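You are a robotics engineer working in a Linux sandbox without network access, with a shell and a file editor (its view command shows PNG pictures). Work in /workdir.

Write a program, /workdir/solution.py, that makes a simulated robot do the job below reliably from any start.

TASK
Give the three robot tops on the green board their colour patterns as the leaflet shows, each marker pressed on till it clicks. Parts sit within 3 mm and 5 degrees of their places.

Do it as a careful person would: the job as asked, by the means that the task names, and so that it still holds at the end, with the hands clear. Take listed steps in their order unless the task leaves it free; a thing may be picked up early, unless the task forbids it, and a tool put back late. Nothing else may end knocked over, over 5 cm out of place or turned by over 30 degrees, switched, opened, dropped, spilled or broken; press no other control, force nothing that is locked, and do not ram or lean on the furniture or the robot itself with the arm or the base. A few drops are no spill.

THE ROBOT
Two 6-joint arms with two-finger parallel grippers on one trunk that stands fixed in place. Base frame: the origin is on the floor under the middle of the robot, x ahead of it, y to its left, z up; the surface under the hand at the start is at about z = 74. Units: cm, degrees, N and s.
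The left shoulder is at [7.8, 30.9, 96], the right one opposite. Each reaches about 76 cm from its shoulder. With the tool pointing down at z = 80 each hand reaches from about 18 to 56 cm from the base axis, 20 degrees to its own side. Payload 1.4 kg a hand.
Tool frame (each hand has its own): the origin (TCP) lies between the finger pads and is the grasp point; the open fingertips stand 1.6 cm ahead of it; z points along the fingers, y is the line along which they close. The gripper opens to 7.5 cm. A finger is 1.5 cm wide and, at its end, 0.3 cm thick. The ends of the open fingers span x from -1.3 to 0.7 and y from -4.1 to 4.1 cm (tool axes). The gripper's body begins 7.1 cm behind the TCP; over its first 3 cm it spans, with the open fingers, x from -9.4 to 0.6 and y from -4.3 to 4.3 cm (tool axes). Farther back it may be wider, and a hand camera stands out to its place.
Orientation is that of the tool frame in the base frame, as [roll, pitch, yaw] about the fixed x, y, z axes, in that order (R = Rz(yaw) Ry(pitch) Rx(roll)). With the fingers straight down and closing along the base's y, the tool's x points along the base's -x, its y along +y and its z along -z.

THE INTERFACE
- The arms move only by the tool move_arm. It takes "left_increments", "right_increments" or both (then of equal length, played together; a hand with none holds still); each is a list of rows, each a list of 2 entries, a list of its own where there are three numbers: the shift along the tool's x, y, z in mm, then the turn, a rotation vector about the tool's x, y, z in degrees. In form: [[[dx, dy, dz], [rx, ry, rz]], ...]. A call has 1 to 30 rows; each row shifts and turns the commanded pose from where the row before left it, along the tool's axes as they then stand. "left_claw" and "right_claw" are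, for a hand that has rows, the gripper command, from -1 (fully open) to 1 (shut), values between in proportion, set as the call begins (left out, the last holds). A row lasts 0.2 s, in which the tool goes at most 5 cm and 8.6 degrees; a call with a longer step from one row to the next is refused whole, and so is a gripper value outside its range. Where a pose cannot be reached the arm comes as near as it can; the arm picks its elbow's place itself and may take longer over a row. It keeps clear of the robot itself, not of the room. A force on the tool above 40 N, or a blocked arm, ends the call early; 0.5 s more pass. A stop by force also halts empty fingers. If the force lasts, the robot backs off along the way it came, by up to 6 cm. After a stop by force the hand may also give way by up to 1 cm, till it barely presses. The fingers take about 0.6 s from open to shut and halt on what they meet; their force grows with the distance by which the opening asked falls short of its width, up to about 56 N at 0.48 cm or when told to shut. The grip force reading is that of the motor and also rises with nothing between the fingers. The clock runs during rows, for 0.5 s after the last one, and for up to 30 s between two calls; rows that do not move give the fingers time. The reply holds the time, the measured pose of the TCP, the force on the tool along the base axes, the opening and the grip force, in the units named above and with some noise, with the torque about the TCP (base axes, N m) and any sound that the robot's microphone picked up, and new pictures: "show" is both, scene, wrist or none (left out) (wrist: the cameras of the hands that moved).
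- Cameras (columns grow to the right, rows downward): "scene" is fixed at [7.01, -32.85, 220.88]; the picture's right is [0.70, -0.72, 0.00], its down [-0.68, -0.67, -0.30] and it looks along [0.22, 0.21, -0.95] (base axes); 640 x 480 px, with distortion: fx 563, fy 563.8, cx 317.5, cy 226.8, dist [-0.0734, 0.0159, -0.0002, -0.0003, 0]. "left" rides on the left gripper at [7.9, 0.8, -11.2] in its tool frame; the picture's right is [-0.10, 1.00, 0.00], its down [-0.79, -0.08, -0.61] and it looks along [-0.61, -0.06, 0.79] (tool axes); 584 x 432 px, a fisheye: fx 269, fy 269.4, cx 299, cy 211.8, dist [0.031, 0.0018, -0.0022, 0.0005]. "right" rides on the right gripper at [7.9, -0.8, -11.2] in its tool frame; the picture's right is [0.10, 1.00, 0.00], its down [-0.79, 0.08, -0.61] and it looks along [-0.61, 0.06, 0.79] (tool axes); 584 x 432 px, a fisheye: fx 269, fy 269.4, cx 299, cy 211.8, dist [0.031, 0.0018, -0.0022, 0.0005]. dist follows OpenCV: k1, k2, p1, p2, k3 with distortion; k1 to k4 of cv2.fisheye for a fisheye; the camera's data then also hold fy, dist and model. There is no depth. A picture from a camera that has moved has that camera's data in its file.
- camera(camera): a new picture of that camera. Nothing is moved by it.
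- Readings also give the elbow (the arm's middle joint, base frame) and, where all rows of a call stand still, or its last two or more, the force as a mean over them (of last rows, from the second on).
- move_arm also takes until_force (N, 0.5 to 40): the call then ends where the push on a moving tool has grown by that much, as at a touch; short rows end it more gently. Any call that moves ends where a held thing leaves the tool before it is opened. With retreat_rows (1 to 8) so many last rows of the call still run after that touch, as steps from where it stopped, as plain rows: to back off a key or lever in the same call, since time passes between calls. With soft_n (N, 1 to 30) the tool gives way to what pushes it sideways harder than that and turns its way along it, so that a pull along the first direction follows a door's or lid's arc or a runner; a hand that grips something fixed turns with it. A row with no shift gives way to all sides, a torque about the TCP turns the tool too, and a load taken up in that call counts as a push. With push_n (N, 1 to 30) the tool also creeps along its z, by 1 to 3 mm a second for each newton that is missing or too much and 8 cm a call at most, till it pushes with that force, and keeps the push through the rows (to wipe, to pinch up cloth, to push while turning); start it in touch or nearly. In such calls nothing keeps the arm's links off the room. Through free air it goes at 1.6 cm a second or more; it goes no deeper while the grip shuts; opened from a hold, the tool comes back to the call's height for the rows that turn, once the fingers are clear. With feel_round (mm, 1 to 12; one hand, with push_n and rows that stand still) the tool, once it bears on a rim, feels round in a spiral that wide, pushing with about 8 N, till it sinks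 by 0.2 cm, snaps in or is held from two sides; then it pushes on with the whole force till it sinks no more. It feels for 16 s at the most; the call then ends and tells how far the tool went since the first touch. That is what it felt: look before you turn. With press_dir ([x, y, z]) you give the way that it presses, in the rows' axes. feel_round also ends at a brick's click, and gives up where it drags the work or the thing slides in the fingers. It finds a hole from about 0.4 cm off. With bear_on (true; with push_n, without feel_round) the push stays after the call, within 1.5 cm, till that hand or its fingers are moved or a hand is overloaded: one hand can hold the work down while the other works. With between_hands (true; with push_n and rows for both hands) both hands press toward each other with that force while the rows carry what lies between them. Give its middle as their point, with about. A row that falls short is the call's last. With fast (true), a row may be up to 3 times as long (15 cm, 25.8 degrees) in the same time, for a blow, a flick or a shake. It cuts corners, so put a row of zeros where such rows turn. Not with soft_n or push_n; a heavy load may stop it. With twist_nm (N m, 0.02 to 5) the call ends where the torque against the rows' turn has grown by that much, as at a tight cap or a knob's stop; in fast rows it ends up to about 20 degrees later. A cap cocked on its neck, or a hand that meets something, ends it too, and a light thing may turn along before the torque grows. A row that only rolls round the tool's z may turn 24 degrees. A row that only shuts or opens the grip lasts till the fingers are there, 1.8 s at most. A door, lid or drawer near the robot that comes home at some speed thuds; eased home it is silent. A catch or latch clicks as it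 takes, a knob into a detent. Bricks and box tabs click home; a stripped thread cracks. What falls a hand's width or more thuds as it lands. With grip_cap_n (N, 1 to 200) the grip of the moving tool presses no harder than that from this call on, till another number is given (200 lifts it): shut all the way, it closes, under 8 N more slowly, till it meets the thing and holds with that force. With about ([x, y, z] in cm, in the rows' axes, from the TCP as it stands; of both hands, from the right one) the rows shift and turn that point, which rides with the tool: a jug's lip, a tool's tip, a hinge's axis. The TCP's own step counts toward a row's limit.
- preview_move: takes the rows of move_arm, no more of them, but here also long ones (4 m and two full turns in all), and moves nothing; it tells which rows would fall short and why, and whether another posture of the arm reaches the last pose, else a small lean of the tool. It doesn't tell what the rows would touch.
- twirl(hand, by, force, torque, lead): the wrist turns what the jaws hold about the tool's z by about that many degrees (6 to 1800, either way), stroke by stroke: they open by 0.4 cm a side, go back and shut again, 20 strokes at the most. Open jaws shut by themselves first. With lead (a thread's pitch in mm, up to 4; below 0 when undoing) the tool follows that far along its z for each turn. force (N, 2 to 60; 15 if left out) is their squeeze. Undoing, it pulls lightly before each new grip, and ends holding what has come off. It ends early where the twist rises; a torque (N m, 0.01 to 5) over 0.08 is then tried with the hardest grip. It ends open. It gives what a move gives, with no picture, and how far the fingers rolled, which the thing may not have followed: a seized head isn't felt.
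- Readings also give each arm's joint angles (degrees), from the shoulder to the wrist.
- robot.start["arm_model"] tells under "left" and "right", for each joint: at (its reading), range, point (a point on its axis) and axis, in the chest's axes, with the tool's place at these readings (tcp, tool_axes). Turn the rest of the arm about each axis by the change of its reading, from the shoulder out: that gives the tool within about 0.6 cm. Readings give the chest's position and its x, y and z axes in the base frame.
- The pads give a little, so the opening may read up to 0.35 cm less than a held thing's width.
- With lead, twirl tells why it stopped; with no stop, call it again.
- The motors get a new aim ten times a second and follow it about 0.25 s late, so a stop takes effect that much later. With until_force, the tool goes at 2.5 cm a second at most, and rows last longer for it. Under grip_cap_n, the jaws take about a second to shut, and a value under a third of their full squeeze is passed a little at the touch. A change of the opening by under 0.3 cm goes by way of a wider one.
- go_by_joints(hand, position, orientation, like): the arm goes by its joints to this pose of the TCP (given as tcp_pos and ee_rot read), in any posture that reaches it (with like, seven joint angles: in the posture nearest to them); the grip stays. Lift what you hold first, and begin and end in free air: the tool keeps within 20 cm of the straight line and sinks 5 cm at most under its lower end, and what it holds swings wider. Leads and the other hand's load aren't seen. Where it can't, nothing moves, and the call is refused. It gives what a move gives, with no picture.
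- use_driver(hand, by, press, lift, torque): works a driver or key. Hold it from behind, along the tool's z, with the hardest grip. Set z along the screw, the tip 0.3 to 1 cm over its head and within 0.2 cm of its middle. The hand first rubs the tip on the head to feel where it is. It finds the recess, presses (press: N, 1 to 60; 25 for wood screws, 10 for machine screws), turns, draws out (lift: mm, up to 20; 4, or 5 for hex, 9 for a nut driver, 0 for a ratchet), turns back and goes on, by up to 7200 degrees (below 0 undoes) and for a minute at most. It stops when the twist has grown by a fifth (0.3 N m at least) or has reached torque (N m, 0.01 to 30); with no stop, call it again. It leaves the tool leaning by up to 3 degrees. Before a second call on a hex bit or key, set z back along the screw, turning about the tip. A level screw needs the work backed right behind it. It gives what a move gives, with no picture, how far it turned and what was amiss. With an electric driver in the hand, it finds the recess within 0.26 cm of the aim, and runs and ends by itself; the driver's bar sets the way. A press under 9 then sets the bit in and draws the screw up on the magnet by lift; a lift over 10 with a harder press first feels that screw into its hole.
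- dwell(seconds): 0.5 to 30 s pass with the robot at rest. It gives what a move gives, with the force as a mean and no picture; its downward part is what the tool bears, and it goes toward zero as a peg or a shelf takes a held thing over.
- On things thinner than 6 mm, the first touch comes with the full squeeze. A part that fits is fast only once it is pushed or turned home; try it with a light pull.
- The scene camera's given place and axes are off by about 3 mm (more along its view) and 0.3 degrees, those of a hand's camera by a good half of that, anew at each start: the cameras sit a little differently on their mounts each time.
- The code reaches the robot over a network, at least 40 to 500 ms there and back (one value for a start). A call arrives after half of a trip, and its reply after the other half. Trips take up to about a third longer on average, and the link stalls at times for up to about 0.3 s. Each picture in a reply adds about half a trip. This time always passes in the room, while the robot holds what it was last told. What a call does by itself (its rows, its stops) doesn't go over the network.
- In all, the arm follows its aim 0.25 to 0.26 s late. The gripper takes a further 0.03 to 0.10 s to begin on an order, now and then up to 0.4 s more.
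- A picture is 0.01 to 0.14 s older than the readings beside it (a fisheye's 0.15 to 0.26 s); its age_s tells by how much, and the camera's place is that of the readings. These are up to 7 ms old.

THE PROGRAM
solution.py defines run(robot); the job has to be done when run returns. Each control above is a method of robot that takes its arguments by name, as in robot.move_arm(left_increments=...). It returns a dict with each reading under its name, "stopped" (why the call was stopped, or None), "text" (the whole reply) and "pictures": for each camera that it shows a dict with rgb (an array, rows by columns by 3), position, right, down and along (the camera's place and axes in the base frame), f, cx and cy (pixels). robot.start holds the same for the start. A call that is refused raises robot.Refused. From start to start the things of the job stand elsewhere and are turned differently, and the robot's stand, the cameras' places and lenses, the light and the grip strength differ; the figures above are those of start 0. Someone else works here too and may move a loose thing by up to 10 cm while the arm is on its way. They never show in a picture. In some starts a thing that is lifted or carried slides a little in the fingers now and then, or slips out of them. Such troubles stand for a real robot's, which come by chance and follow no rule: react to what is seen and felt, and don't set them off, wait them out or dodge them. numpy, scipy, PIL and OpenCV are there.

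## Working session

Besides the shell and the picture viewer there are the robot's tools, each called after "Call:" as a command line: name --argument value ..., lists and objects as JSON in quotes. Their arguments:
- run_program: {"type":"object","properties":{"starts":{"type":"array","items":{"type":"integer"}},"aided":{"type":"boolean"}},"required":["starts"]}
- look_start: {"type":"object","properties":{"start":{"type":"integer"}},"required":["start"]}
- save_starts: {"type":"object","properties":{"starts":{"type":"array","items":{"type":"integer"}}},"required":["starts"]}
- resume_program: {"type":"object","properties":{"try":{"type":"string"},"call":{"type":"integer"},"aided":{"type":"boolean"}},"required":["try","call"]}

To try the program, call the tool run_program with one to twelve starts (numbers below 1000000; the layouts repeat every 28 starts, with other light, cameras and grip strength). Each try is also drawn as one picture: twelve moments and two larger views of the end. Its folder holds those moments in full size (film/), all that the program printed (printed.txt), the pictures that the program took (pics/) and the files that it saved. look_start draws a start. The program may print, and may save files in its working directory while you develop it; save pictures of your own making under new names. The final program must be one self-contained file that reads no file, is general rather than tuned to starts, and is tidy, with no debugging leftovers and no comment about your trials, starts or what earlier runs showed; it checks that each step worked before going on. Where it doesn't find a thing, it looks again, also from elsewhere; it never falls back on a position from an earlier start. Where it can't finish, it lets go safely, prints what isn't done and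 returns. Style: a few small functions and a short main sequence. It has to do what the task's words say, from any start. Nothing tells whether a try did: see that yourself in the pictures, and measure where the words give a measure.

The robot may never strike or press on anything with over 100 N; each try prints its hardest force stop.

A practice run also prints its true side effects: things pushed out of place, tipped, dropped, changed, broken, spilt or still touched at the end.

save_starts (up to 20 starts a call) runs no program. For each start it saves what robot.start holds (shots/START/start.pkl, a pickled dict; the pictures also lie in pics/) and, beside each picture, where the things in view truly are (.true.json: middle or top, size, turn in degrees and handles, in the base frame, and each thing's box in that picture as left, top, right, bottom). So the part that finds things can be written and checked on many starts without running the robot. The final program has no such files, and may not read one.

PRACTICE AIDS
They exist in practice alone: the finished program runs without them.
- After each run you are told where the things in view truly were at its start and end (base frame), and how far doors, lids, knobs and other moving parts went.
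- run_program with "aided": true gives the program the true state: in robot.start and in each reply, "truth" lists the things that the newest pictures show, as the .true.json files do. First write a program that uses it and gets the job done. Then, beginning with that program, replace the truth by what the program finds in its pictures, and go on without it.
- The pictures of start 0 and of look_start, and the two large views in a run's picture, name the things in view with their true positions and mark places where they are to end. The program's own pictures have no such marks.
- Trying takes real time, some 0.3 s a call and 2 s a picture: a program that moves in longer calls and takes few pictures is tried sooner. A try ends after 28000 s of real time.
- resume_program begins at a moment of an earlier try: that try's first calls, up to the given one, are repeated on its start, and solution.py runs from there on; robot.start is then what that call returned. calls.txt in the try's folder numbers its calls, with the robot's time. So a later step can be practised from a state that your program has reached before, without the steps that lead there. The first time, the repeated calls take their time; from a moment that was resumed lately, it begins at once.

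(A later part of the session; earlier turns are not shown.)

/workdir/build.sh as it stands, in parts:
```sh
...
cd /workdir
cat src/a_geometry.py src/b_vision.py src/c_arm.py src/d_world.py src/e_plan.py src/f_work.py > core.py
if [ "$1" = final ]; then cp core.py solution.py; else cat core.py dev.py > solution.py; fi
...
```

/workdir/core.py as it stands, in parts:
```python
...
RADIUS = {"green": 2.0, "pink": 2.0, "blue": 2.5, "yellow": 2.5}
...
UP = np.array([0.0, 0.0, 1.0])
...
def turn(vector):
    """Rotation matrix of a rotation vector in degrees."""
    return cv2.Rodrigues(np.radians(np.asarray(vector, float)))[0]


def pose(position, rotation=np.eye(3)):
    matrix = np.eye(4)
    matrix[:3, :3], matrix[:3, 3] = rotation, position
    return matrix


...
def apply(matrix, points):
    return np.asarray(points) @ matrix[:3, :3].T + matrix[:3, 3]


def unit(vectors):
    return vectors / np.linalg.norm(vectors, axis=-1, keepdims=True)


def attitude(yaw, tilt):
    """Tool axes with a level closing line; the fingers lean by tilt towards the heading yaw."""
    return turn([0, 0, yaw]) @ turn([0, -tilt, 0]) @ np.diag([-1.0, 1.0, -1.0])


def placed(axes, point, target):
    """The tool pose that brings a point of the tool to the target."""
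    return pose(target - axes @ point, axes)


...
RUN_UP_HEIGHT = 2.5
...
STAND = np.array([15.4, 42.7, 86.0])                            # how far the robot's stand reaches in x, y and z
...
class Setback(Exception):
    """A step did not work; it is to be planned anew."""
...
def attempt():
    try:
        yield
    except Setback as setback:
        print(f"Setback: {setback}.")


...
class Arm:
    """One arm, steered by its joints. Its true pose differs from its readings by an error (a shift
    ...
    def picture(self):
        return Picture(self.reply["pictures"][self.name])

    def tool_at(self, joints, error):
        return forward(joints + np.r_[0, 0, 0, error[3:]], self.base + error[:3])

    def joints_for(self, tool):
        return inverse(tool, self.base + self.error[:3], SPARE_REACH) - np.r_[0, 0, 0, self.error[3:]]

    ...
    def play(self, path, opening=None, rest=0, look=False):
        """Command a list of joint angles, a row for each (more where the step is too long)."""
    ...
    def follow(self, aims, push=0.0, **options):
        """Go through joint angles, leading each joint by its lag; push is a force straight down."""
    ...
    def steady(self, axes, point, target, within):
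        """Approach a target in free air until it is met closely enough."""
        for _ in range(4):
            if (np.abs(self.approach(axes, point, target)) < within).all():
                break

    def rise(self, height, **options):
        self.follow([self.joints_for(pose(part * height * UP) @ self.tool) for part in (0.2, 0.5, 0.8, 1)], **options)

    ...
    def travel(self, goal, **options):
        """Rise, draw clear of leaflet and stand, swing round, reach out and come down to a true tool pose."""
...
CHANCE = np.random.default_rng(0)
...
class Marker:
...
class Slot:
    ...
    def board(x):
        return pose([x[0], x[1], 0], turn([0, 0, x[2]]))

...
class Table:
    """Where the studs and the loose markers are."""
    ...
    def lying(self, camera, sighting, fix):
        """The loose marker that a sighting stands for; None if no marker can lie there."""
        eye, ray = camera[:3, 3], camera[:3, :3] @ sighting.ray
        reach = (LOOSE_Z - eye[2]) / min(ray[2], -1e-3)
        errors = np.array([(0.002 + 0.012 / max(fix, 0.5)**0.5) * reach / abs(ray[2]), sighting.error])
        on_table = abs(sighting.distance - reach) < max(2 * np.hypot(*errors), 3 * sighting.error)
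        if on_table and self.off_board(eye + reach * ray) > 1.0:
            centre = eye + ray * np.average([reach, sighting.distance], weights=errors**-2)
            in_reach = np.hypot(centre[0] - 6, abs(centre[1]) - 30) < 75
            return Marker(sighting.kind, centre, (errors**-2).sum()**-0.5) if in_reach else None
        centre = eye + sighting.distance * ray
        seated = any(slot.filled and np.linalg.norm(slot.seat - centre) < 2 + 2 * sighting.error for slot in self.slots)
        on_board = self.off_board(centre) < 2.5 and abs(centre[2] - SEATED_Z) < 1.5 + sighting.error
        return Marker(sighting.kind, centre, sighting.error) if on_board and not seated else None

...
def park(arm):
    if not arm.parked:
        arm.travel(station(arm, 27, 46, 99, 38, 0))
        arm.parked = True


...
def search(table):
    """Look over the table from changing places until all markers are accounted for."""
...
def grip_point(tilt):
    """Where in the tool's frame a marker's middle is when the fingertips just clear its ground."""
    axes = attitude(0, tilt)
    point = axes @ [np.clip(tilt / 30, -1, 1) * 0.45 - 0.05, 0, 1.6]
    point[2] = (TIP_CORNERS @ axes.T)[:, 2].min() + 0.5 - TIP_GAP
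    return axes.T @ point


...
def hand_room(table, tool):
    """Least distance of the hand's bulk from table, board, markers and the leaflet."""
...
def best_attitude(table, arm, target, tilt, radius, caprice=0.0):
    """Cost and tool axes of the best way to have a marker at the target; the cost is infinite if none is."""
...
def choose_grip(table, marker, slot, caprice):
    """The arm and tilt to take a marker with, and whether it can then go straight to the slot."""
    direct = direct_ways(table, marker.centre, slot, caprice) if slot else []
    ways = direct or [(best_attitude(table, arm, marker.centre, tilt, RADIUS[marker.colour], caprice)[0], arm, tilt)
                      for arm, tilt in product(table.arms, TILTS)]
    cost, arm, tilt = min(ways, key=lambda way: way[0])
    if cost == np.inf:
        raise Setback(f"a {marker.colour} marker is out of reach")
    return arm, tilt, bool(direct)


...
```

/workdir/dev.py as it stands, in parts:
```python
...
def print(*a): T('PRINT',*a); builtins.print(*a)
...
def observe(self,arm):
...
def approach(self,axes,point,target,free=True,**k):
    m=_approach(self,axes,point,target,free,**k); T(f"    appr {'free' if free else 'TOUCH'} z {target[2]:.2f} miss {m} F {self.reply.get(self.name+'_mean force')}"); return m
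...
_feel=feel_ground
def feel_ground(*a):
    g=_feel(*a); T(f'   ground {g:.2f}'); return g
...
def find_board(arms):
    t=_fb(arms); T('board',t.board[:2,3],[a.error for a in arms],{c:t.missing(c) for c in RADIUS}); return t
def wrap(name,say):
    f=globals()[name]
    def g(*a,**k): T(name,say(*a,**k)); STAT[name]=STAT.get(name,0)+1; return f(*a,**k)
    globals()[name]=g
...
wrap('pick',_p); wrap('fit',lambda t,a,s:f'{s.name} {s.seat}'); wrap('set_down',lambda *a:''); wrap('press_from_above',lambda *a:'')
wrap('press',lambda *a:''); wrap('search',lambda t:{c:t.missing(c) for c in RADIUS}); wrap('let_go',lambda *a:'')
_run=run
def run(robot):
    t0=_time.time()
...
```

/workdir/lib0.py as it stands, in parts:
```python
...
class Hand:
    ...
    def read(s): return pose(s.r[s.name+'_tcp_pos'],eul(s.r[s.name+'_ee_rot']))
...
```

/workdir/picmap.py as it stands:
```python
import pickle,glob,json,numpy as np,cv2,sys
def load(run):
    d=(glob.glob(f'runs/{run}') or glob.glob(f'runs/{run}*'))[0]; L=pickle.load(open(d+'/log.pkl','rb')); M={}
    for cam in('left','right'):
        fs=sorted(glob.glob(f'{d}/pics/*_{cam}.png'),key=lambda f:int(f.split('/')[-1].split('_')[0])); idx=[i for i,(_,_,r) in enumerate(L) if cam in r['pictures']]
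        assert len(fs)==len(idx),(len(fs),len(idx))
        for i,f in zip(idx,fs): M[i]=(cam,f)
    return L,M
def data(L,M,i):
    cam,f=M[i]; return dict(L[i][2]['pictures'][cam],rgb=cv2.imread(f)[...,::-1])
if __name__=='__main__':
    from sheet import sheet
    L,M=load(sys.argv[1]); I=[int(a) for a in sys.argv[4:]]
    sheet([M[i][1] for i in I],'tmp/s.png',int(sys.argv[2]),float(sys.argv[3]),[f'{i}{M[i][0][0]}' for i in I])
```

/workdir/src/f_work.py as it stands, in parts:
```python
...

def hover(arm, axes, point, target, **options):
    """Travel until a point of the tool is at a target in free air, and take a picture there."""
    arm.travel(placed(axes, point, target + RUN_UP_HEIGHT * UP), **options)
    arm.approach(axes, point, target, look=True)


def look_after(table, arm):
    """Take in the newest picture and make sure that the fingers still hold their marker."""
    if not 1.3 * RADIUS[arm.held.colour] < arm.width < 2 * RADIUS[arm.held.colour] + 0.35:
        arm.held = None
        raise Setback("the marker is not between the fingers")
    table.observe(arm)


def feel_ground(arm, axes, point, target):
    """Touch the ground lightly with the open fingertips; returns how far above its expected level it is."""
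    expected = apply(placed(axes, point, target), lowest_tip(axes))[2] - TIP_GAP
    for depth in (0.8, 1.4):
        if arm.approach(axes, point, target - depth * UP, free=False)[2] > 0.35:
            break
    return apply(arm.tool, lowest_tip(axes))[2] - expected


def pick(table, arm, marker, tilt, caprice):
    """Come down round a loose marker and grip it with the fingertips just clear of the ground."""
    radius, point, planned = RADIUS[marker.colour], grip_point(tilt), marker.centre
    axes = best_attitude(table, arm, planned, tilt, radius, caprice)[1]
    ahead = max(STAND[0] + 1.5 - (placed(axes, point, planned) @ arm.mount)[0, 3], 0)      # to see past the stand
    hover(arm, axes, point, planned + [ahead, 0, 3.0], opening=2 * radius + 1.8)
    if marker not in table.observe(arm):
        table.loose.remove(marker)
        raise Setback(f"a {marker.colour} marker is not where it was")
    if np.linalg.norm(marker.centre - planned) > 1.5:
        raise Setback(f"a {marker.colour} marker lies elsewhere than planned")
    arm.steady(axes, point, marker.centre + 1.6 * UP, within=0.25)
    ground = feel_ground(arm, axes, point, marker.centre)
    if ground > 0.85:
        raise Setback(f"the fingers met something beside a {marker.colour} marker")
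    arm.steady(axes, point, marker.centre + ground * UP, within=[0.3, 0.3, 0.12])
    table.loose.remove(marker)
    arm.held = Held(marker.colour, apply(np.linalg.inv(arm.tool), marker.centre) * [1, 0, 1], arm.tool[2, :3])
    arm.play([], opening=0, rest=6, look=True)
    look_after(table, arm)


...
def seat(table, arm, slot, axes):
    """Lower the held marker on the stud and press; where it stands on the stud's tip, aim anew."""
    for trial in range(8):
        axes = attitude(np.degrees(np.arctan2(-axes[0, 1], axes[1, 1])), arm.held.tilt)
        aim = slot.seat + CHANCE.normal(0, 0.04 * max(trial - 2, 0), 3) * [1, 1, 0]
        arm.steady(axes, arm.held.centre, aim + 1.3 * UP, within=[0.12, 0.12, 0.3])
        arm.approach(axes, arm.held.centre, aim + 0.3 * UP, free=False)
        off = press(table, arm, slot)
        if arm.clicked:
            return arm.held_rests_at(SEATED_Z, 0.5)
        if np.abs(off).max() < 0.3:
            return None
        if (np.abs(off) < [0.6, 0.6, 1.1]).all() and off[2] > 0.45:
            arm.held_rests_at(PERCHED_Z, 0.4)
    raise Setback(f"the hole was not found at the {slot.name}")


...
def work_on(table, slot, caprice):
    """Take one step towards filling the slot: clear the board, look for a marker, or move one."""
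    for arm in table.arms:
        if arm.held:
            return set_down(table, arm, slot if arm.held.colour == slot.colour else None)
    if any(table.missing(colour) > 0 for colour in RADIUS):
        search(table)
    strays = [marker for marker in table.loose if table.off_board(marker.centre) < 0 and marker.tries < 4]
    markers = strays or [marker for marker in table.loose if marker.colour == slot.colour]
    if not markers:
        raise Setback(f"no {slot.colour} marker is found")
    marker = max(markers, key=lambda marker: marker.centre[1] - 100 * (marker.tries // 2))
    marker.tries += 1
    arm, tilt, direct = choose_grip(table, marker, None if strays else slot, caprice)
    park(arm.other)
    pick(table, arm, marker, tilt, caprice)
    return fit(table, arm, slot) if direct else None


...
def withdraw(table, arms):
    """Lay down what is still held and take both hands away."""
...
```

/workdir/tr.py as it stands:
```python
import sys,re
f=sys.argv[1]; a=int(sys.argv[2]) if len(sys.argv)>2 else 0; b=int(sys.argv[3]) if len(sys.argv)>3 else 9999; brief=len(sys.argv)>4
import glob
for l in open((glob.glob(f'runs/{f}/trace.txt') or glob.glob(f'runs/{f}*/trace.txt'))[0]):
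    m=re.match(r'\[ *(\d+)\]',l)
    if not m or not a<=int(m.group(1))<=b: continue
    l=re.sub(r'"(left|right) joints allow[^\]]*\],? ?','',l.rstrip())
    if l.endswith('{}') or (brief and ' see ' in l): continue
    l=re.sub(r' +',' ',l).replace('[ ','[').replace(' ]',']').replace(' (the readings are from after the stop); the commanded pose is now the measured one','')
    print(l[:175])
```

```bash
cd /workdir; grep -il "drag\|rake" *.py old/* 2>/dev/null; cp core.py old/core_020.py; python replay.py old/core_020.py 020_start30 2>&1 | tail -1; cat > an44.py <<'E'
import pickle,numpy as np
from core import *
np.set_printoptions(precision=2,suppress=True,linewidth=200)
O=pickle.load(open('tmp/obs_020_start30.pkl','rb'))
class R: start=pickle.load(open('shots/0/start.pkl','rb'))
arms=[Arm(R,'left'),Arm(R,'right')]; a=arms[0]
for o in O:
    if o['arm']=='left' and o['i']<136 and o['fix']>=6 and o['caller'].startswith(('work_on/pick','fit/look')):
        a.error=o['error']; m=max(o['loose'],key=lambda m:m[1][0]); T=Table(o['board'],arms)
        b=np.degrees(np.arctan2(*(m[1]-a.base)[1::-1])); ax=attitude(b,53); p=grip_point(53); j=a.joints_for(placed(ax,p,m[1])); t=a.tool_at(j,a.error)
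        print(o['i'],o['tool'][:3,3],o['error'],m[1],'short',apply(t,p)-m[1],'room %.2f'%hand_room(T,t))
E
python an44.py
```

```text
e5.py
e6.py
020_start30 259 259 88
14 [32.82 26.42 79.18] [-1.21  0.46  0.42 -4.03 -1.32  1.29] [77.22 25.42 74.47] short [-2.01  0.14  0.1 ] room -1.14
20 [49.91 24.5  80.  ] [-1.03  0.47  0.37 -3.5  -1.51  1.4 ] [77.22 25.42 74.47] short [-1.83  0.13  0.09] room -1.08
29 [36.72 50.   79.14] [-1.22  0.26  0.52 -3.64 -1.79  1.37] [77.22 25.42 74.47] short [-2.01  0.14  0.1 ] room -1.14
31 [43.64 45.99 79.12] [-1.21  0.26  0.47 -3.66 -1.7   1.29] [77.22 25.42 74.47] short [-1.99  0.13  0.1 ] room -1.13
37 [55.66 27.98 80.3 ] [-1.24  0.4   0.4  -3.71 -1.41  1.35] [77.22 25.42 74.47] short [-2.03  0.14  0.1 ] room -1.14
65 [55.52 21.01 80.28] [-1.22  0.45  0.37 -3.69 -1.3   1.37] [77.17 25.39 74.5 ] short [-1.97  0.14  0.1 ] room -1.12
74 [34.31 39.81 79.15] [-1.15  0.36  0.49 -3.57 -1.68  1.28] [77.17 25.39 74.5 ] short [-1.9   0.13  0.1 ] room -1.10
80 [46.78 30.07 80.31] [-1.11  0.41  0.44 -3.68 -1.45  1.38] [77.17 25.39 74.5 ] short [-1.86  0.13  0.09] room -1.08
90 [52.09 38.52 79.25] [-1.24  0.33  0.43 -3.63 -1.57  1.25] [77.17 25.39 74.5 ] short [-1.99  0.14  0.1 ] room -1.12
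96 [46.33 18.99 80.19] [-1.18  0.51  0.39 -3.74 -1.36  1.36] [77.17 25.39 74.5 ] short [-1.94  0.14  0.1 ] room -1.11
106 [30.21 15.03 79.05] [-0.94  0.64  0.33 -3.69 -1.13  1.58] [77.17 25.39 74.5 ] short [-1.71  0.13  0.08] room -1.02
112 [49.67  6.19 80.47] [-1.07  0.47  0.26 -3.48 -0.96  1.37] [77.17 25.39 74.5 ] short [-1.81  0.13  0.08] room -1.07
127 [55.04  9.54 80.34] [-1.22  0.5   0.31 -3.54 -1.13  1.52] [77.22 25.49 74.42] short [-2.01  0.14  0.1 ] room -1.19
```

```bash
cd /workdir; grep -n -i "drag\|rake" e5.py e6.py; wc -l e5.py e6.py; sed -n 1,60p e6.py; for d in runs/00[89]* runs/01[0-5]*; do echo $d; tail -3 $d/printed.txt | cut -c1-200; done
```

```text
e5.py:41:        # drag
e5.py:58:            print('drag',d,arm.firm,apply(arm.tool,tip)-c,arm.reply['left_mean force'],true_near(arm,c),m.centre)
e6.py:64:                print('drag',d,apply(arm.tool,tip)-m.centre,arm.reply['left_mean force'],true_near(arm,c))
   91 e5.py
   67 e6.py
  158 total

CORNERS=np.array([[0.7,0,1.6],[-0.8,0,1.6]])
def hold_for(tilt,gap=0.2):
    R=attitude(0,tilt); p=R@[np.clip(tilt/30,-1,1)*0.45-0.05,0,1.6]; p[2]=(CORNERS@R.T)[:,2].min()+0.5-gap
    return R.T@p
def measure(arm,pic,colour,centre,normal,along=0.1):
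    to=np.linalg.inv(arm.mount); r=RADIUS[colour]
    if not pic.outlines[colour]: return None
    rays=np.vstack(pic.outlines[colour]); x=np.r_[centre,0]; view=unit(centre-arm.mount[:3,3])
    f=lambda x,rays,e=True:pic.miss(rays,apply(to,x[:3]),to[:3,:3]@turn([0,x[3],0])@normal,r,e)
    rays=rays[rays@unit(apply(to,centre))>np.cos(1.7*r/np.linalg.norm(apply(to,centre)))]
    for e,loss in ((False,'soft_l1'),(True,'cauchy')):
        s=least_squares(lambda x:np.r_[f(x,rays,e),(x[:3]-centre)@view/along*3,x[3]/2*3],x,loss=loss,f_scale=.5); x=s.x
    return x[:3],x[3],np.mean(np.abs(s.fun)<1),len(rays)
def preview(arm,goal):
    step=np.linalg.inv(arm.command)@goal
    r=arm.robot._r.preview_move(**{arm.name+'_increments':[[(10*step[:3,3]).tolist(),Rotation.from_matrix(step[:3,:3]).as_rotvec(degrees=True).tolist()]]})
    return r['text'][:170].replace('\n',' ')
def lead(arm): return inverse(arm.command,arm.base)-arm.joints
def wiggle(arm,tag):
    q=inverse(arm.command,arm.base); out=[]
    for s in (1,-1):
        arm.play([q+s*np.array([2,-3,3,-3,3,3]),q+s*np.array([2,-3,3,-3,3,3]),q],rest=3); out.append(lead(arm))
    print('   wiggle',tag,'mid',(out[0]+out[1])/2,'half',(out[0]-out[1])/2)
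def resync(arm):
    r=arm.reply; n=arm.name
    p,e=r[n+'_tcp_pos'],r[n+'_ee_rot']; arm.command=arm.reading
    arm.take(arm.robot.go_by_joints(hand=n,position=p,orientation=e,like=r[n+'_joint angles']))
    print('   resync moved',arm.reading[:3,3]-p,'t',arm.reply['time_s']-r['time_s'])
def rows_for(start,goals):
    rows=[]
    for g in goals:
        s=np.linalg.inv(start)@g; rows.append([(10*s[:3,3]).tolist(),Rotation.from_matrix(s[:3,:3]).as_rotvec(degrees=True).tolist()]); start=g
    return rows
def run(robot):
    robot=Spy(robot)
    try:
        arms=[Arm(robot,'left'),Arm(robot,'right')]
        park(arms[1]); park(arms[0])
        arm=arms[0]; res={}
        for y in (46,38,30,22,14,4,-10):
            for yaw in (-75,-60,-45,-30,-15,0,15,30,45):
                for tilt in (-25,-15,-5,5,15,25):
                    R=attitude(yaw,tilt); xs=np.arange(36,13.9,-0.8)
                    goals=[pose([36,y,88],R)]+[pose(np.r_[x,y,74.5]-R@hold_for(tilt),R) for x in xs]
                    r=robot._r.preview_move(left_increments=rows_for(arm.command,goals))
                    res[y,yaw,tilt]=r['text']
        pickle.dump(res,open('env.pkl','wb')); print({k:v for k,v in r.items() if k!='truth'})
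        table=find_board(arms)
        for xy,tilt,roll,deep in (((56,49.9),40,0,1.5),((63.6,28.4),50,45,1.5),((76.6,25.7),52,90,1.8),((76.6,25.7),55,45,1.8)):
            m=min(table.loose,key=lambda m:np.linalg.norm(m.centre[:2]-xy))
            yaw=np.degrees(np.arctan2(*(m.centre-arm.base)[1::-1])); out=turn([0,0,yaw])[:,0]
            R=attitude(yaw,tilt)@turn([0,0,-roll])
            tip=np.array([0.7*(roll<80),0,1.6])
            arm.travel(pose(m.centre-14*out+[0,0,9],attitude(yaw,35)),opening=0,rest=3,look=True); table.observe(arm); print(arm.firm,m.centre)
            arm.shift(pose(m.centre-8*out+[0,0,7]-R@tip,R),stride=2,rest=3,look=True); table.observe(arm); print(arm.firm,m.centre)
            for dz in (3.5,1.5):
                arm.shift(pose(m.centre-0.5*out+[0,0,dz]-R@tip,R),stride=1,rest=3,look=True); table.observe(arm); print(dz,arm.firm,apply(arm.tool,tip)-m.centre,m.centre)
            c=m.centre-0.5*out+[0,0,0.6-deep]
            arm.shift(pose(c-R@tip,R),stride=.3,rest=3,look=True); print('press',apply(arm.tool,tip)-m.centre,arm.reply['left_mean force'],true_near(arm,c))
runs/008_start2
   !! 84 {'stops so far': '1, the hardest at 40 N'}
   wiggle after resync mid [-0.1  -0.02 -0.34  0.07  0.01  0.  ] half [-0.16  1.16 -0.72  0.75 -0.66 -0.56]
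   !! 85 {'stops so far': '1, the hardest at 40 N'}
runs/009_start2
drag 1.5 [-0.31 -0.1   0.38] [3.46, 0.02, 1.71] (array([76.7, 25.7, 74.5]), 0)
drag 3 [-0.87  0.44  0.77] [13.56, -0.04, -1.57] (array([76.7, 25.7, 74.5]), 0)
drag 5 [-1.41  1.38  2.19] [18.17, -1.84, -5.53] (array([76.7, 25.7, 74.5]), 0)
runs/010_start18
Refused: it found no way there; nothing moved
runs/010_start2
Trying again: a green marker is out of reach.
Not done: the green marker at the near left of the right top.
{'pick': 31, 'fit': 20, 'let_go': 22, 'press_from_above': 5, 'search': 9, 'set_down': 8} real 2853 pics 526
runs/011_start2
runs/012_start2
runs/013_start2
runs/014_start2
Not done: the green marker at the near right of the middle top.
Not done: the green marker at the near left of the right top.
{'pick': 53, 'fit': 11, 'press': 17, 'let_go': 11, 'search': 4} real 1157 pics 110
runs/015_start2
0.1 J [79.9, 0.0, 29.6, 29.7] read [71.31 25.77 77.03] -cmd [-0.5  -0.08 -0.42] true [69.76 26.03 78.12] d [-1.55  0.26  1.09] None False
0.3 J [78.4, 0.0, 32.7, 28.1] read [71.12 25.77 77.07] -cmd [-0.49 -0.08 -0.37] true [69.74 26.05 78.17] d [-1.38  0.28  1.1 ] None False
{} real 59 pics 18
```

```bash
cd /workdir; python tr.py 020_start50 148 190 | grep -v "appr free\|press$" | cut -c1-175; python - <<'E'
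import glob,re,numpy as np
for f in sorted(glob.glob('/workdir/runs/020_*/trace.txt')):
    last=None; out=[]
    for l in open(f):
        if '] pick' in l: last=None
        m=re.search(r'\[ *(\d+)\].* held \[([^\]]*)\] t (\S+)',l)
        if m:
            c=np.array(m[2].split(),float); t=float(m[3])
            if last is not None and (np.linalg.norm(c-last[0])>0.3 or abs(t-last[1])>1): out.append((int(m[1]),(c-last[0]).round(2).tolist(),round(t-last[1],1)))
            last=c,t
    print(f.split('/')[-2],out)
E
```

```text
[150] see r fix 5 shown 1 jump 0.07 w 5.38
[150] pick right green [20.45 -34.23 74.52] tilt -13 t=430.6
[152] see r fix 14 shown 5 jump 0.47 w 5.74 m [20.43 -34.21 74.53] e 0.09 off [2.02 0.14 3.1] F [-3.27, -0.4, 1.29] true [19.8, -32.9, 74.5] 0
[154] appr TOUCH z 73.73 miss [0.02 -0.08 0.52] F [-2.04, -0.2, 7.01]
[154] ground 0.02
[156] see r fix 11 shown 3 jump 0.08 w 3.88 held [-0.1 0. 1.63] t -12.6 sc 0.998 off [20.52 -34.35 74.55] F [-2.1, -0.56, 1.6] true [19.9, -33.2, 74.5] 0
[156] fit near right of the middle top [36.69 -15.63 76.4]
[158] see r fix 11 shown 0 jump 0.28 w 3.88 held [-0.04 -0.12 1.58] t -12.6 sc 0.998 off [-0.16 -0.33 2.08] F [-5.04, -3.0, 1.09] true [36.1, -14.8, 78.4] 1
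[160] appr TOUCH z 76.70 miss [-0.15 0.05 0.36] F [-5.26, -2.98, 2.56]
[161] see r fix 12 shown 1 jump 0.03 w 3.88 held [-0.06 -0.12 1.59] t -12.6 sc 0.998 off [-0.15 0.07 0.64] F [-3.25, -2.24, 3.74] true [36.1, -14.4, 77.0] 0
[163] appr TOUCH z 76.70 miss [-0.12 -0.08 0.29] F [-5.55, -3.47, 3.37]
[164] see r fix 11 shown 0 jump 0.03 w 3.88 held [-0.05 -0.12 1.59] t -12.6 sc 0.999 off [-0.18 -0.1 0.65] F [-3.42, -1.99, 3.99] true [36.1, -14.6, 77.0] 0
[166] appr TOUCH z 76.70 miss [-0.08 -0.07 0.35] F [-5.51, -3.41, 2.42]
[167] see r fix 11 shown 0 jump 0.02 w 3.88 held [-0.08 -0.12 1.62] t -12.6 sc 1.001 off [-0.11 -0.09 0.61] F [-3.12, -2.26, 3.76] true [36.2, -14.6, 77.0] 0
[169] appr TOUCH z 76.70 miss [-0.12 0. 0.29] F [-5.39, -3.65, 2.62]
[170] see r fix 11 shown 0 jump 0.03 w 3.88 held [-0.07 -0.12 1.61] t -12.6 sc 1.001 off [-0.17 -0.06 0.62] F [-2.68, -1.71, 3.67] true [36.1, -14.6, 77.0] 0
[172] appr TOUCH z 76.70 miss [-0.2 -0.07 0.33] F [-5.03, -3.45, 2.73]
[173] see r fix 11 shown 0 jump 0.03 w 3.88 held [-0.08 -0.12 1.63] t -12.6 sc 1.001 off [-0.28 -0.06 0.6] F [-4.19, -2.28, 4.16] true [36.0, -14.6, 77.0] 1
[176] appr TOUCH z 76.70 miss [-0.07 -0.05 0.3] F [-5.14, -3.17, 2.32]
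[177] see r fix 11 shown 0 jump 0.03 w 3.88 held [-0.08 -0.12 1.63] t -12.6 sc 1.002 off [0.06 -0.15 0.61] F [-4.15, -2.15, 4.15] true [36.3, -14.7, 77.0] 0
[179] appr TOUCH z 76.70 miss [-0.13 -0.03 0.29] F [-4.92, -2.8, 2.76]
[180] see r fix 11 shown 0 jump 0.01 w 3.88 held [-0.06 -0.12 1.59] t -12.6 sc 1.002 off [-0.02 -0.18 0.64] F [-2.88, -2.16, 4.39] true [36.2, -14.7, 77.0] 0
[184] appr TOUCH z 76.70 miss [-0.12 -0.08 0.33] F [-5.65, -3.53, 2.63]
[185] see r fix 12 shown 1 jump 0.04 w 3.88 held [-0.07 -0.13 1.61] t -12.6 sc 1.003 off [0.22 -0. 0.6] F [-2.5, -2.28, 3.73] true [36.5, -14.5, 77.0] 0
[185] PRINT Setback: the hole was not found at the near right of the middle top.
[185] set_down
[187] see r fix 6 shown 0 jump 0.16 w 3.88 held [0.01 -0.14 1.52] t -12.6 sc 1.003 off [25.51 -10.4 78.11] F [-2.65, -3.56, 0.8] true [25.2, -9.1, 78.0] 8
[188] appr TOUCH z 74.70 miss [-0.15 -0.04 0.17] F [-2.65, -3.61, 2.46]
[188] let_go
020_start30 []
020_start31 []
020_start32 [(37, [0.13, 0.03, -0.32], 0.0)]
020_start33 []
020_start34 []
020_start37 []
020_start38 [(62, [0.17, 0.01, -0.25], 0.0), (110, [1.57, 0.1, -0.9], 2.9)]
020_start39 []
020_start40 []
020_start43 []
020_start50 []
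020_start53 [(59, [0.19, 0.0, -0.32], 0.0)]
```

```bash
cd /workdir; python tr.py 020_start38 100 128 | grep -v "press$" | cut -c1-175; grep -l feel_round *.py old/*; python tr.py 020_start50 156 170 | grep "appr"
```

```text
[101] see r fix 15 shown 4 jump 0.16 w 6.45
[101] pick right pink [62.46 -4.23 74.49] tilt 40 t=268.8
[103] appr free z 77.49 miss [0.11 0.03 -0.09] F [-7.5, -4.5, 1.25]
[103] see r fix 5 shown 2 jump 0.26 w 5.83 m [62.44 -4.26 74.49] e 0.19 off [-0.02 -0.15 2.9] F [-7.5, -4.5, 1.25] true [62.2, -3.5, 74.5] 0
[104] appr free z 76.09 miss [0.06 0.12 0.21] F [-5.19, -3.27, 1.83]
[105] appr TOUCH z 73.69 miss [-0.17 -0.09 0.2] F [-9.62, -5.9, 3.19]
[106] appr TOUCH z 73.09 miss [-0.01 0.11 0.78] F [-11.76, -6.37, 4.87]
[106] ground -0.32
[107] appr free z 74.17 miss [-0.12 -0.01 -0.09] F [-7.12, -4.25, 1.78]
[108] see r fix 3 shown 1 jump 0.07 w 3.88 held [-1.11 0.09 2.53] t 53.3 sc 1.000 off [64.15 -3.98 74.33] F [-9.38, -5.49, 2.07] true [62.2, -3.3, 74.5] 0
[108] set_down
[110] appr free z 78.00 miss [-0.11 -0.24 -0.14] F [-3.09, -3.27, 1.02]
[110] see r fix 10 shown 2 jump 0.29 w 3.88 held [0.46 0.19 1.63] t 56.2 sc 1.000 off [34.1 -7.02 78.07] F [-3.09, -3.27, 1.02] true [34.2, -6.2, 78.4] 10
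[111] appr TOUCH z 75.28 miss [-0.07 -0.14 -0.03] F [-2.35, -2.55, 1.58]
[111] let_go
[114] see r fix 12 shown 3 jump 0.04 w 5.33
[114] pick right pink [35.71 -5.74 74.51] tilt 25 t=315.9
[116] appr free z 77.51 miss [-0.08 -0.02 -0.05] F [-3.24, -3.05, 1.44]
[116] see r fix 8 shown 1 jump 0.05 w 5.71 m [35.68 -5.72 74.51] e 0.14 off [-0.07 -0.05 2.99] F [-3.24, -3.05, 1.44] true [35.5, -5.1, 74.5] 0
[117] appr free z 76.11 miss [-0. -0.02 0.06] F [-3.14, -3.19, 1.22]
[118] appr TOUCH z 73.71 miss [-0.15 -0.07 0.34] F [-4.58, -3.79, 5.42]
[119] appr TOUCH z 73.11 miss [-0.03 -0.05 0.94] F [-6.35, -5.94, 10.29]
[119] ground -0.16
[120] appr free z 74.35 miss [0.05 -0.01 -0.06] F [-3.05, -3.07, 1.88]
[121] see r fix 5 shown 0 jump 0.14 w 3.85 held [0.23 0.19 1.31] t 25.0 sc 1.000 off [35.57 -5.49 74.68] F [-2.75, -2.87, 1.48] true [35.5, -4.9, 74.6] 0
[121] fit far left of the middle top [55.47 -6.27 76.4]
[123] appr free z 78.60 miss [-0.14 -0.05 -0.05] F [-8.07, -4.15, 0.29]
[123] see r fix 9 shown 1 jump 0.33 w 3.85 held [0.26 0.19 1.3] t 25.0 sc 1.000 off [-0.28 -0.26 1.92] F [-8.07, -4.15, 0.29] true [54.9, -5.8, 78.4] 1
[124] appr free z 77.70 miss [0.08 0.03 0.09] F [-8.18, -4.31, 0.42]
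[125] appr TOUCH z 76.70 miss [0.07 0.02 0.06] F [-8.73, -4.8, 0.95]
[126] !! {'heard': 'snap'}
[126] see r fix 9 shown 1 jump 0.13 w 3.85 held [0.25 0.2 1.31] t 25.0 sc 1.000 off [0.14 0.08 -0.11] F [-6.16, -3.13, 2.36] true [55.3, -5.5, 76.4] 0
[126] let_go
e5.py
[158] appr free z 78.60 miss [-0.13 0.08 -0.12] F [-5.04, -3.0, 1.09]
[159] appr free z 77.70 miss [0.01 0.04 0.02] F [-4.38, -2.89, 0.97]
[160] appr TOUCH z 76.70 miss [-0.15 0.05 0.36] F [-5.26, -2.98, 2.56]
[162] appr free z 77.70 miss [-0.04 0.11 -0.02] F [-4.73, -3.07, 0.77]
[163] appr TOUCH z 76.70 miss [-0.12 -0.08 0.29] F [-5.55, -3.47, 3.37]
[165] appr free z 77.70 miss [0. 0.04 0.] F [-4.7, -2.69, 1.04]
[166] appr TOUCH z 76.70 miss [-0.08 -0.07 0.35] F [-5.51, -3.41, 2.42]
[168] appr free z 77.70 miss [0.07 -0.02 -0.06] F [-4.16, -2.8, 0.83]
[169] appr TOUCH z 76.70 miss [-0.12 0. 0.29] F [-5.39, -3.65, 2.62]grep: old/src_v1: Is a directory
```

```bash
cd /workdir; grep -n -B3 -A8 feel_round e5.py | cut -c1-220; python replay.py old/core_020.py 020_start38 020_start34 >/dev/null & python replay.py old/core_020.py 020_start32 020_start33 > /dev/null; wait; python - <<'E'
import pickle,numpy as np
np.set_printoptions(precision=1,suppress=True)
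for run in ('020_start32','020_start33','020_start34','020_start38'):
    O=pickle.load(open(f'/workdir/tmp/obs_{run}.pkl','rb')); seen=set()
    for a,o in zip([None]+O,O):
        for c,p,e in o['loose']:
            if p[2]>75.2 and e!=1.0 and tuple(p) not in seen and not o['caller'].endswith('let_go'): seen.add(tuple(p)); print(run,'after',a and (a['i'],a['caller']),c,p,round(e,2))
E
```

```text
79-                arm.shift(pose(aim+[0,0,dz]-R@held,R),stride=.5,rest=3,look=True,learn=dz>1); pic,_=table.observe(arm)
80-            print('  before',arm.firm,apply(arm.tool,held)-slot.seat,true_near(arm,slot.seat),slot.seat)
81-            t0=arm.reply['time_s']
82:            txt=arm.play([],rest=5,look=True,push_n=12,feel_round=5,press_dir=(-arm.reading[2,:3]).tolist()); pic,_=table.observe(arm)
83-            print('  after',round(arm.reply['time_s']-t0,1),arm.firm,apply(arm.tool,held)-slot.seat,true_near(arm,slot.seat),arm.reply['left_wrist_force'],'slip',measure(arm,pic,m.colour,held,normal)[0])
84-            print('  TEXT',[l[:200] for l in txt.split('\n') if not l.startswith(('left','right','chest','truth','time'))][:3])
85-            arm.command=arm.reading
86-            arm.play([],opening=2*RADIUS[m.colour]+1.0,rest=3)
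87-            arm.shift(pose(arm.tool[:3,3]+[0,0,9],R),rest=3,look=True)
88-            slot.filled=True; pic,_=table.observe(arm); print('  up',arm.firm,true_near(arm,slot.seat))
89-            wiggle(arm,'after feel'); resync(arm); wiggle(arm,'after resync')
90-        park(arm)
020_start32 after (151, 'fit/let_go') blue [ 46.7 -27.3  78. ] 1.12
020_start32 after (156, 'work_on/pick') pink [ 54.  -31.1  75.9] 1.08
020_start33 after (15, 'fit/look_after') pink [ 50.8 -24.1  77.4] 1.98
020_start33 after (117, 'press/look_after') pink [ 51.5 -25.   76.3] 1.12
020_start34 after (130, 'work_on/pick') pink [58.2 -4.  75.9] 1.43
020_start34 after (130, 'work_on/pick') pink [ 58.1 -12.3  76. ] 1.77
020_start34 after (213, 'set_down/let_go') pink [ 59.3 -17.6  75.7] 1.07
```

```bash
cd /workdir; python show.py 2 020_start32:151 020_start33:15 020_start34:130 020_start34:213 020_start38:103 020_start38:108
```

```text
(no output)
```

View /workdir/tmp/s.png

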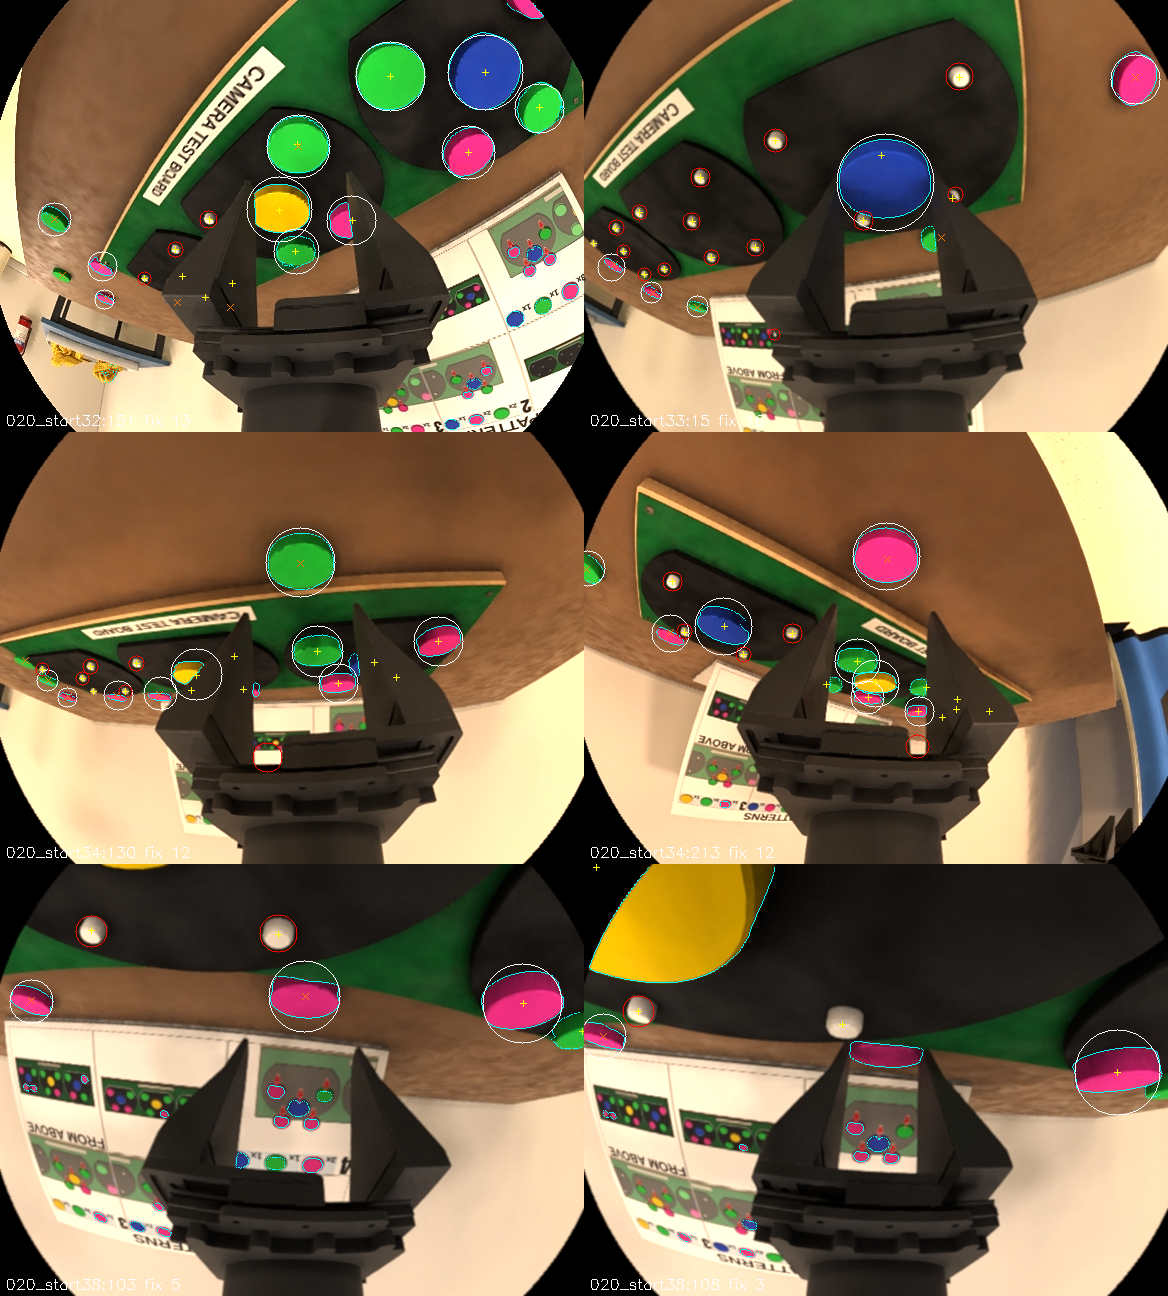

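```bash
cd /workdir; python - <<'E'
s=open('src/d_world.py').read()
s=s.replace("""        return Marker(sighting.kind, centre, sighting.error) if on_board and not seated else None""","""        return Marker(sighting.kind, centre, sighting.error) if on_board and ray[2] < -0.55 and not seated else None""")
open('src/d_world.py','w').write(s)

s=open('src/f_work.py').read()
a=s.index('def hover('); b=s.index('def feel_ground')
s=s[:a]+'''def hover(arm, axes, point, target, **options):
    """Travel until a point of the tool is at a target in free air, and take a picture there.
    Where the robot's stand would hide the target, the hand stays farther ahead."""
    target = target + [max(STAND[0] + 1.5 - (placed(axes, point, target) @ arm.mount)[0, 3], 0), 0, 0]
    arm.travel(placed(axes, point, target + RUN_UP_HEIGHT * UP), **options)
    arm.approach(axes, point, target, look=True)


def check_grip(arm):
    if not 1.3 * RADIUS[arm.held.colour] < arm.width < 2 * RADIUS[arm.held.colour] + 0.35:
        arm.held = None
        raise Setback("the marker is not between the fingers")


def look_after(table, arm):
    """Make sure that the fingers still hold their marker, and take in the newest picture."""
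    check_grip(arm)
    table.observe(arm)


def look_at(table, arm, marker):
    """Make sure that the newest picture shows the marker about where it was thought to be."""
    planned = marker.centre
    if marker not in table.observe(arm):
        table.loose.remove(marker)
        raise Setback(f"a {marker.colour} marker is not where it was")
    if np.linalg.norm(marker.centre - planned) > 1.5:
        raise Setback(f"a {marker.colour} marker lies elsewhere than planned")


'''+s[b:]
a=s.index('    radius, point, planned ='); b=s.index('    arm.steady(axes, point, marker.centre + 1.6')
s=s[:a]+'''    radius, point = RADIUS[marker.colour], grip_point(tilt)
    axes = best_attitude(table, arm, marker.centre, tilt, radius, caprice)[1]
    hover(arm, axes, point, marker.centre + 3.0 * UP, opening=2 * radius + 1.8)
    look_at(table, arm, marker)
'''+s[b:]
s=s.replace('''    arm.play([], opening=0, rest=6, look=True)
    look_after(table, arm)
''','''    arm.play([], opening=0, rest=6)
    check_grip(arm)


def draw_near(table, marker):
    """Lay the shut fingertips on a marker that is too far to be gripped, and slide it nearer.
    The hand reaches farthest on its side, where the camera is not in the way."""
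    arm = min(table.arms, key=lambda arm: np.linalg.norm(marker.centre - arm.base))
    out = unit((marker.centre - arm.base) * [1, 1, 0])
    bearing, tip = np.degrees(np.arctan2(out[1], out[0])), np.array([0, 0, 1.6])
    axes = attitude(bearing, 55) @ turn([0, 0, 90 if marker.centre[1] < table.board[1, 3] else -90])
    park(arm.other)
    hover(arm, attitude(bearing, 35), tip, marker.centre - 10 * out + 7 * UP, opening=0)
    look_at(table, arm, marker)
    upright = arm.joints
    arm.follow(np.linspace(upright, arm.joints_for(placed(axes, tip, marker.centre - 2 * out + 6 * UP)), 14))
    try:
        arm.approach(axes, tip, marker.centre - 0.5 * out + 3 * UP, look=True)
        table.observe(arm)
        arm.approach(axes, tip, marker.centre - 0.5 * out + 0.3 * UP, free=False)
        arm.follow([arm.joints_for(pose(-way * out) @ arm.tool) for way in np.arange(0, 8, 0.4)], push=5, rest=2)
    finally:
        arm.rise(6.0)
        arm.follow(np.linspace(arm.joints, upright, 14), look=True)
    table.observe(arm)
''')
s=s.replace('''    for trial in range(8):
        axes = attitude(np.degrees(np.arctan2(-axes[0, 1], axes[1, 1])), arm.held.tilt)
        aim = slot.seat + CHANCE.normal(0, 0.04 * max(trial - 2, 0), 3) * [1, 1, 0]
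''','''    drift = np.zeros(3)
    for trial in range(8):
        axes = attitude(np.degrees(np.arctan2(-axes[0, 1], axes[1, 1])), arm.held.tilt)
        aim = slot.seat + (CHANCE.normal(0, 0.03 * max(trial - 2, 0), 3) - drift) * [1, 1, 0]
''')
s=s.replace('''        arm.approach(axes, arm.held.centre, aim + 0.3 * UP, free=False)
''','''        drift += 0.5 * (arm.approach(axes, arm.held.centre, aim + 0.3 * UP, free=False) - drift)
''')
s=s.replace('''    arm, tilt, direct = choose_grip(table, marker, None if strays else slot, caprice)
''','''    arm, tilt, direct = choose_grip(table, marker, None if strays else slot, caprice)
    if arm is None:
        return draw_near(table, marker)
''')
open('src/f_work.py','w').write(s)
s=open('src/e_plan.py').read()
s=s.replace('''    if cost == np.inf:
        raise Setback(f"a {marker.colour} marker is out of reach")
    return arm, tilt, bool(direct)
''','''    return arm if cost < np.inf else None, tilt, bool(direct)
''').replace('''"""The arm and tilt to take a marker with, and''','''"""The arm (None if neither can) and tilt to take a marker with, and''')
open('src/e_plan.py','w').write(s)
s=open('dev.py').read()
s=s.replace("wrap('let_go',lambda *a:'')","wrap('let_go',lambda *a:'')\ndef _d(t,m): STAT['m']=m; STAT['tilt']=55; return f'{m.colour} {m.centre}'\nwrap('draw_near',_d)")
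open('dev.py','w').write(s)
E
./build.sh; cat x2.py; cat > x4.py <<'E'


def run(robot):
    arms = [Arm(robot, "left"), Arm(robot, "right")]
    arms[0].other, arms[1].other = arms[::-1]
    table = find_board(arms); search(table)
    far = lambda m: np.hypot(m.centre[0] - 6, abs(m.centre[1]) - 30)
    for m in sorted(table.loose, key=far)[::-1][:2]:
        with attempt():
            a = m.centre; draw_near(table, m); print('drawn', a, m.centre, choose_grip(table, m, None, 0)[1:])
    withdraw(table, arms)
E
cat core.py x4.py dev.py > solution.py
```

```text
def run(robot):
    arms = [Arm(robot, "left"), Arm(robot, "right")]
    arms[0].other, arms[1].other = arms[::-1]
    table = find_board(arms)
    search(table)
    for _ in range(6):
        try:
            for arm in arms:
                if arm.held: set_down(table,arm,None)
            far=[m for m in table.loose if np.hypot(m.centre[0]-6,abs(m.centre[1])-30)>63]
            if not far: break
            marker=min(far,key=lambda m:m.centre[0]+100*m.tries); marker.tries+=1
            arm,tilt,_=choose_grip(table,marker,None,0); park(arm.other)
            pick(table,arm,marker,tilt,0)
            set_down(table,arm,None)
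        except Setback as e: print(e)
```

Call:
run_program --starts '[30,1]' --aided true

```text
start 30: the program ran to its end; ended at 85 s after 25 calls; force stops 0; side effects: none; picture: runs/021_start30/film.png
truly, at the start (base frame, cm): team marker middle [36.6, -9.8, 74.5], turned -5.0 degrees; number marker middle [63.6, 28.4, 74.5], turned 63.0 degrees; number marker middle [31.7, -27.6, 74.5], turned 52.0 degrees; number marker middle [76.6, 25.7, 74.5], turned -175.0 degrees; number marker middle [27.6, -4.5, 74.5], turned 9.0 degrees; team marker middle [29.7, 15.0, 74.5], turned 36.0 degrees; number marker middle [36.4, 50.6, 74.5], turned 166.0 degrees; number marker middle [67.9, -30.5, 74.5], turned -157.0 degrees; number marker middle [33.9, 40.2, 74.5], turned -8.0 degrees; number marker middle [51.9, 38.9, 74.5], turned -121.0 degrees; team marker middle [32.8, 26.4, 74.5], turned -4.0 degrees; number marker middle [48.2, -36.7, 74.5], turned -176.0 degrees; number marker middle [29.4, -11.8, 74.5], turned 115.0 degrees; number marker middle [56.0, 49.9, 74.5], turned -96.0 degrees; number marker middle [40.9, -31.4, 74.5], turned 147.0 degrees
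truly, at the end (base frame, cm): team marker middle [36.6, -9.8, 74.5], turned -5.0 degrees; number marker middle [63.6, 28.4, 74.5], turned 63.0 degrees; number marker middle [31.7, -27.6, 74.5], turned 52.0 degrees; number marker middle [76.5, 25.7, 74.5], turned -175.0 degrees; number marker middle [27.6, -4.5, 74.5], turned 9.0 degrees; team marker middle [29.7, 15.0, 74.5], turned 36.0 degrees; number marker middle [36.4, 50.6, 74.5], turned 166.0 degrees; number marker middle [67.9, -30.5, 74.5], turned -157.0 degrees; number marker middle [33.9, 40.2, 74.5], turned -8.0 degrees; number marker middle [51.9, 38.9, 74.5], turned -121.0 degrees; team marker middle [32.8, 26.4, 74.5], turned -4.0 degrees; number marker middle [48.2, -36.7, 74.5], turned -176.0 degrees; number marker middle [29.4, -11.8, 74.5], turned 115.0 degrees; number marker middle [56.0, 49.9, 74.5], turned -96.0 degrees; number marker middle [40.9, -31.4, 74.5], turned 147.0 degrees
drawn [77.03 25.68 74.47] [77.24 25.71 74.5 ] (-29, False)
drawn [ 68.35 -30.64  74.49] [ 68.34 -30.65  74.51] (40, False)
{'search': 1, 'draw_near': 2} real 96 pics 11

start 1: the program ran to its end; ended at 82 s after 24 calls; force stops 0; side effects: none; picture: runs/021_start1/film.png
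truly, at the start (base frame, cm): team marker middle [35.4, -17.5, 74.5], turned -159.0 degrees; number marker middle [63.6, 14.7, 74.5], turned -57.0 degrees; number marker middle [38.0, -38.8, 74.5], turned 124.0 degrees; number marker middle [60.8, 36.7, 74.5], turned -75.0 degrees; number marker middle [63.6, -26.9, 74.5], turned 125.0 degrees; team marker middle [26.1, 7.5, 74.5], turned 106.0 degrees; number marker middle [36.9, 1.4, 74.5], turned 14.0 degrees; number marker middle [44.4, -33.0, 74.5], turned 95.0 degrees; number marker middle [36.8, 43.5, 74.5], turned -101.0 degrees; number marker middle [33.9, 13.4, 74.5], turned 44.0 degrees; team marker middle [71.4, 42.7, 74.5], turned 114.0 degrees; number marker middle [37.2, -6.3, 74.5], turned -106.0 degrees; number marker middle [29.7, -41.4, 74.5], turned 0.0 degrees; number marker middle [31.7, 24.4, 74.5], turned 62.0 degrees; number marker middle [34.6, -28.6, 74.5], turned 83.0 degrees
truly, at the end (base frame, cm): team marker middle [35.4, -17.5, 74.5], turned -159.0 degrees; number marker middle [63.6, 14.7, 74.5], turned -57.0 degrees; number marker middle [38.0, -38.8, 74.5], turned 124.0 degrees; number marker middle [60.8, 36.7, 74.5], turned -75.0 degrees; number marker middle [63.6, -26.9, 74.5], turned 125.0 degrees; team marker middle [26.1, 7.5, 74.5], turned 106.0 degrees; number marker middle [36.9, 1.4, 74.5], turned 14.0 degrees; number marker middle [44.4, -33.0, 74.5], turned 95.0 degrees; number marker middle [33.9, 13.4, 74.5], turned 44.0 degrees; team marker middle [71.1, 42.6, 74.5], turned 114.0 degrees; number marker middle [37.2, -6.3, 74.5], turned -106.0 degrees; number marker middle [29.7, -41.4, 74.5], turned 0.0 degrees; number marker middle [31.7, 24.4, 74.5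], turned 62.0 degrees; number marker middle [34.6, -28.6, 74.5], turned 83.0 degrees
drawn [71.57 42.43 74.5 ] [71.52 42.57 74.61] (47, False)
drawn [63.68 14.42 74.29] [63.62 14.39 74.5 ] (30, False)
{'search': 1, 'draw_near': 2} real 92 pics 11
```

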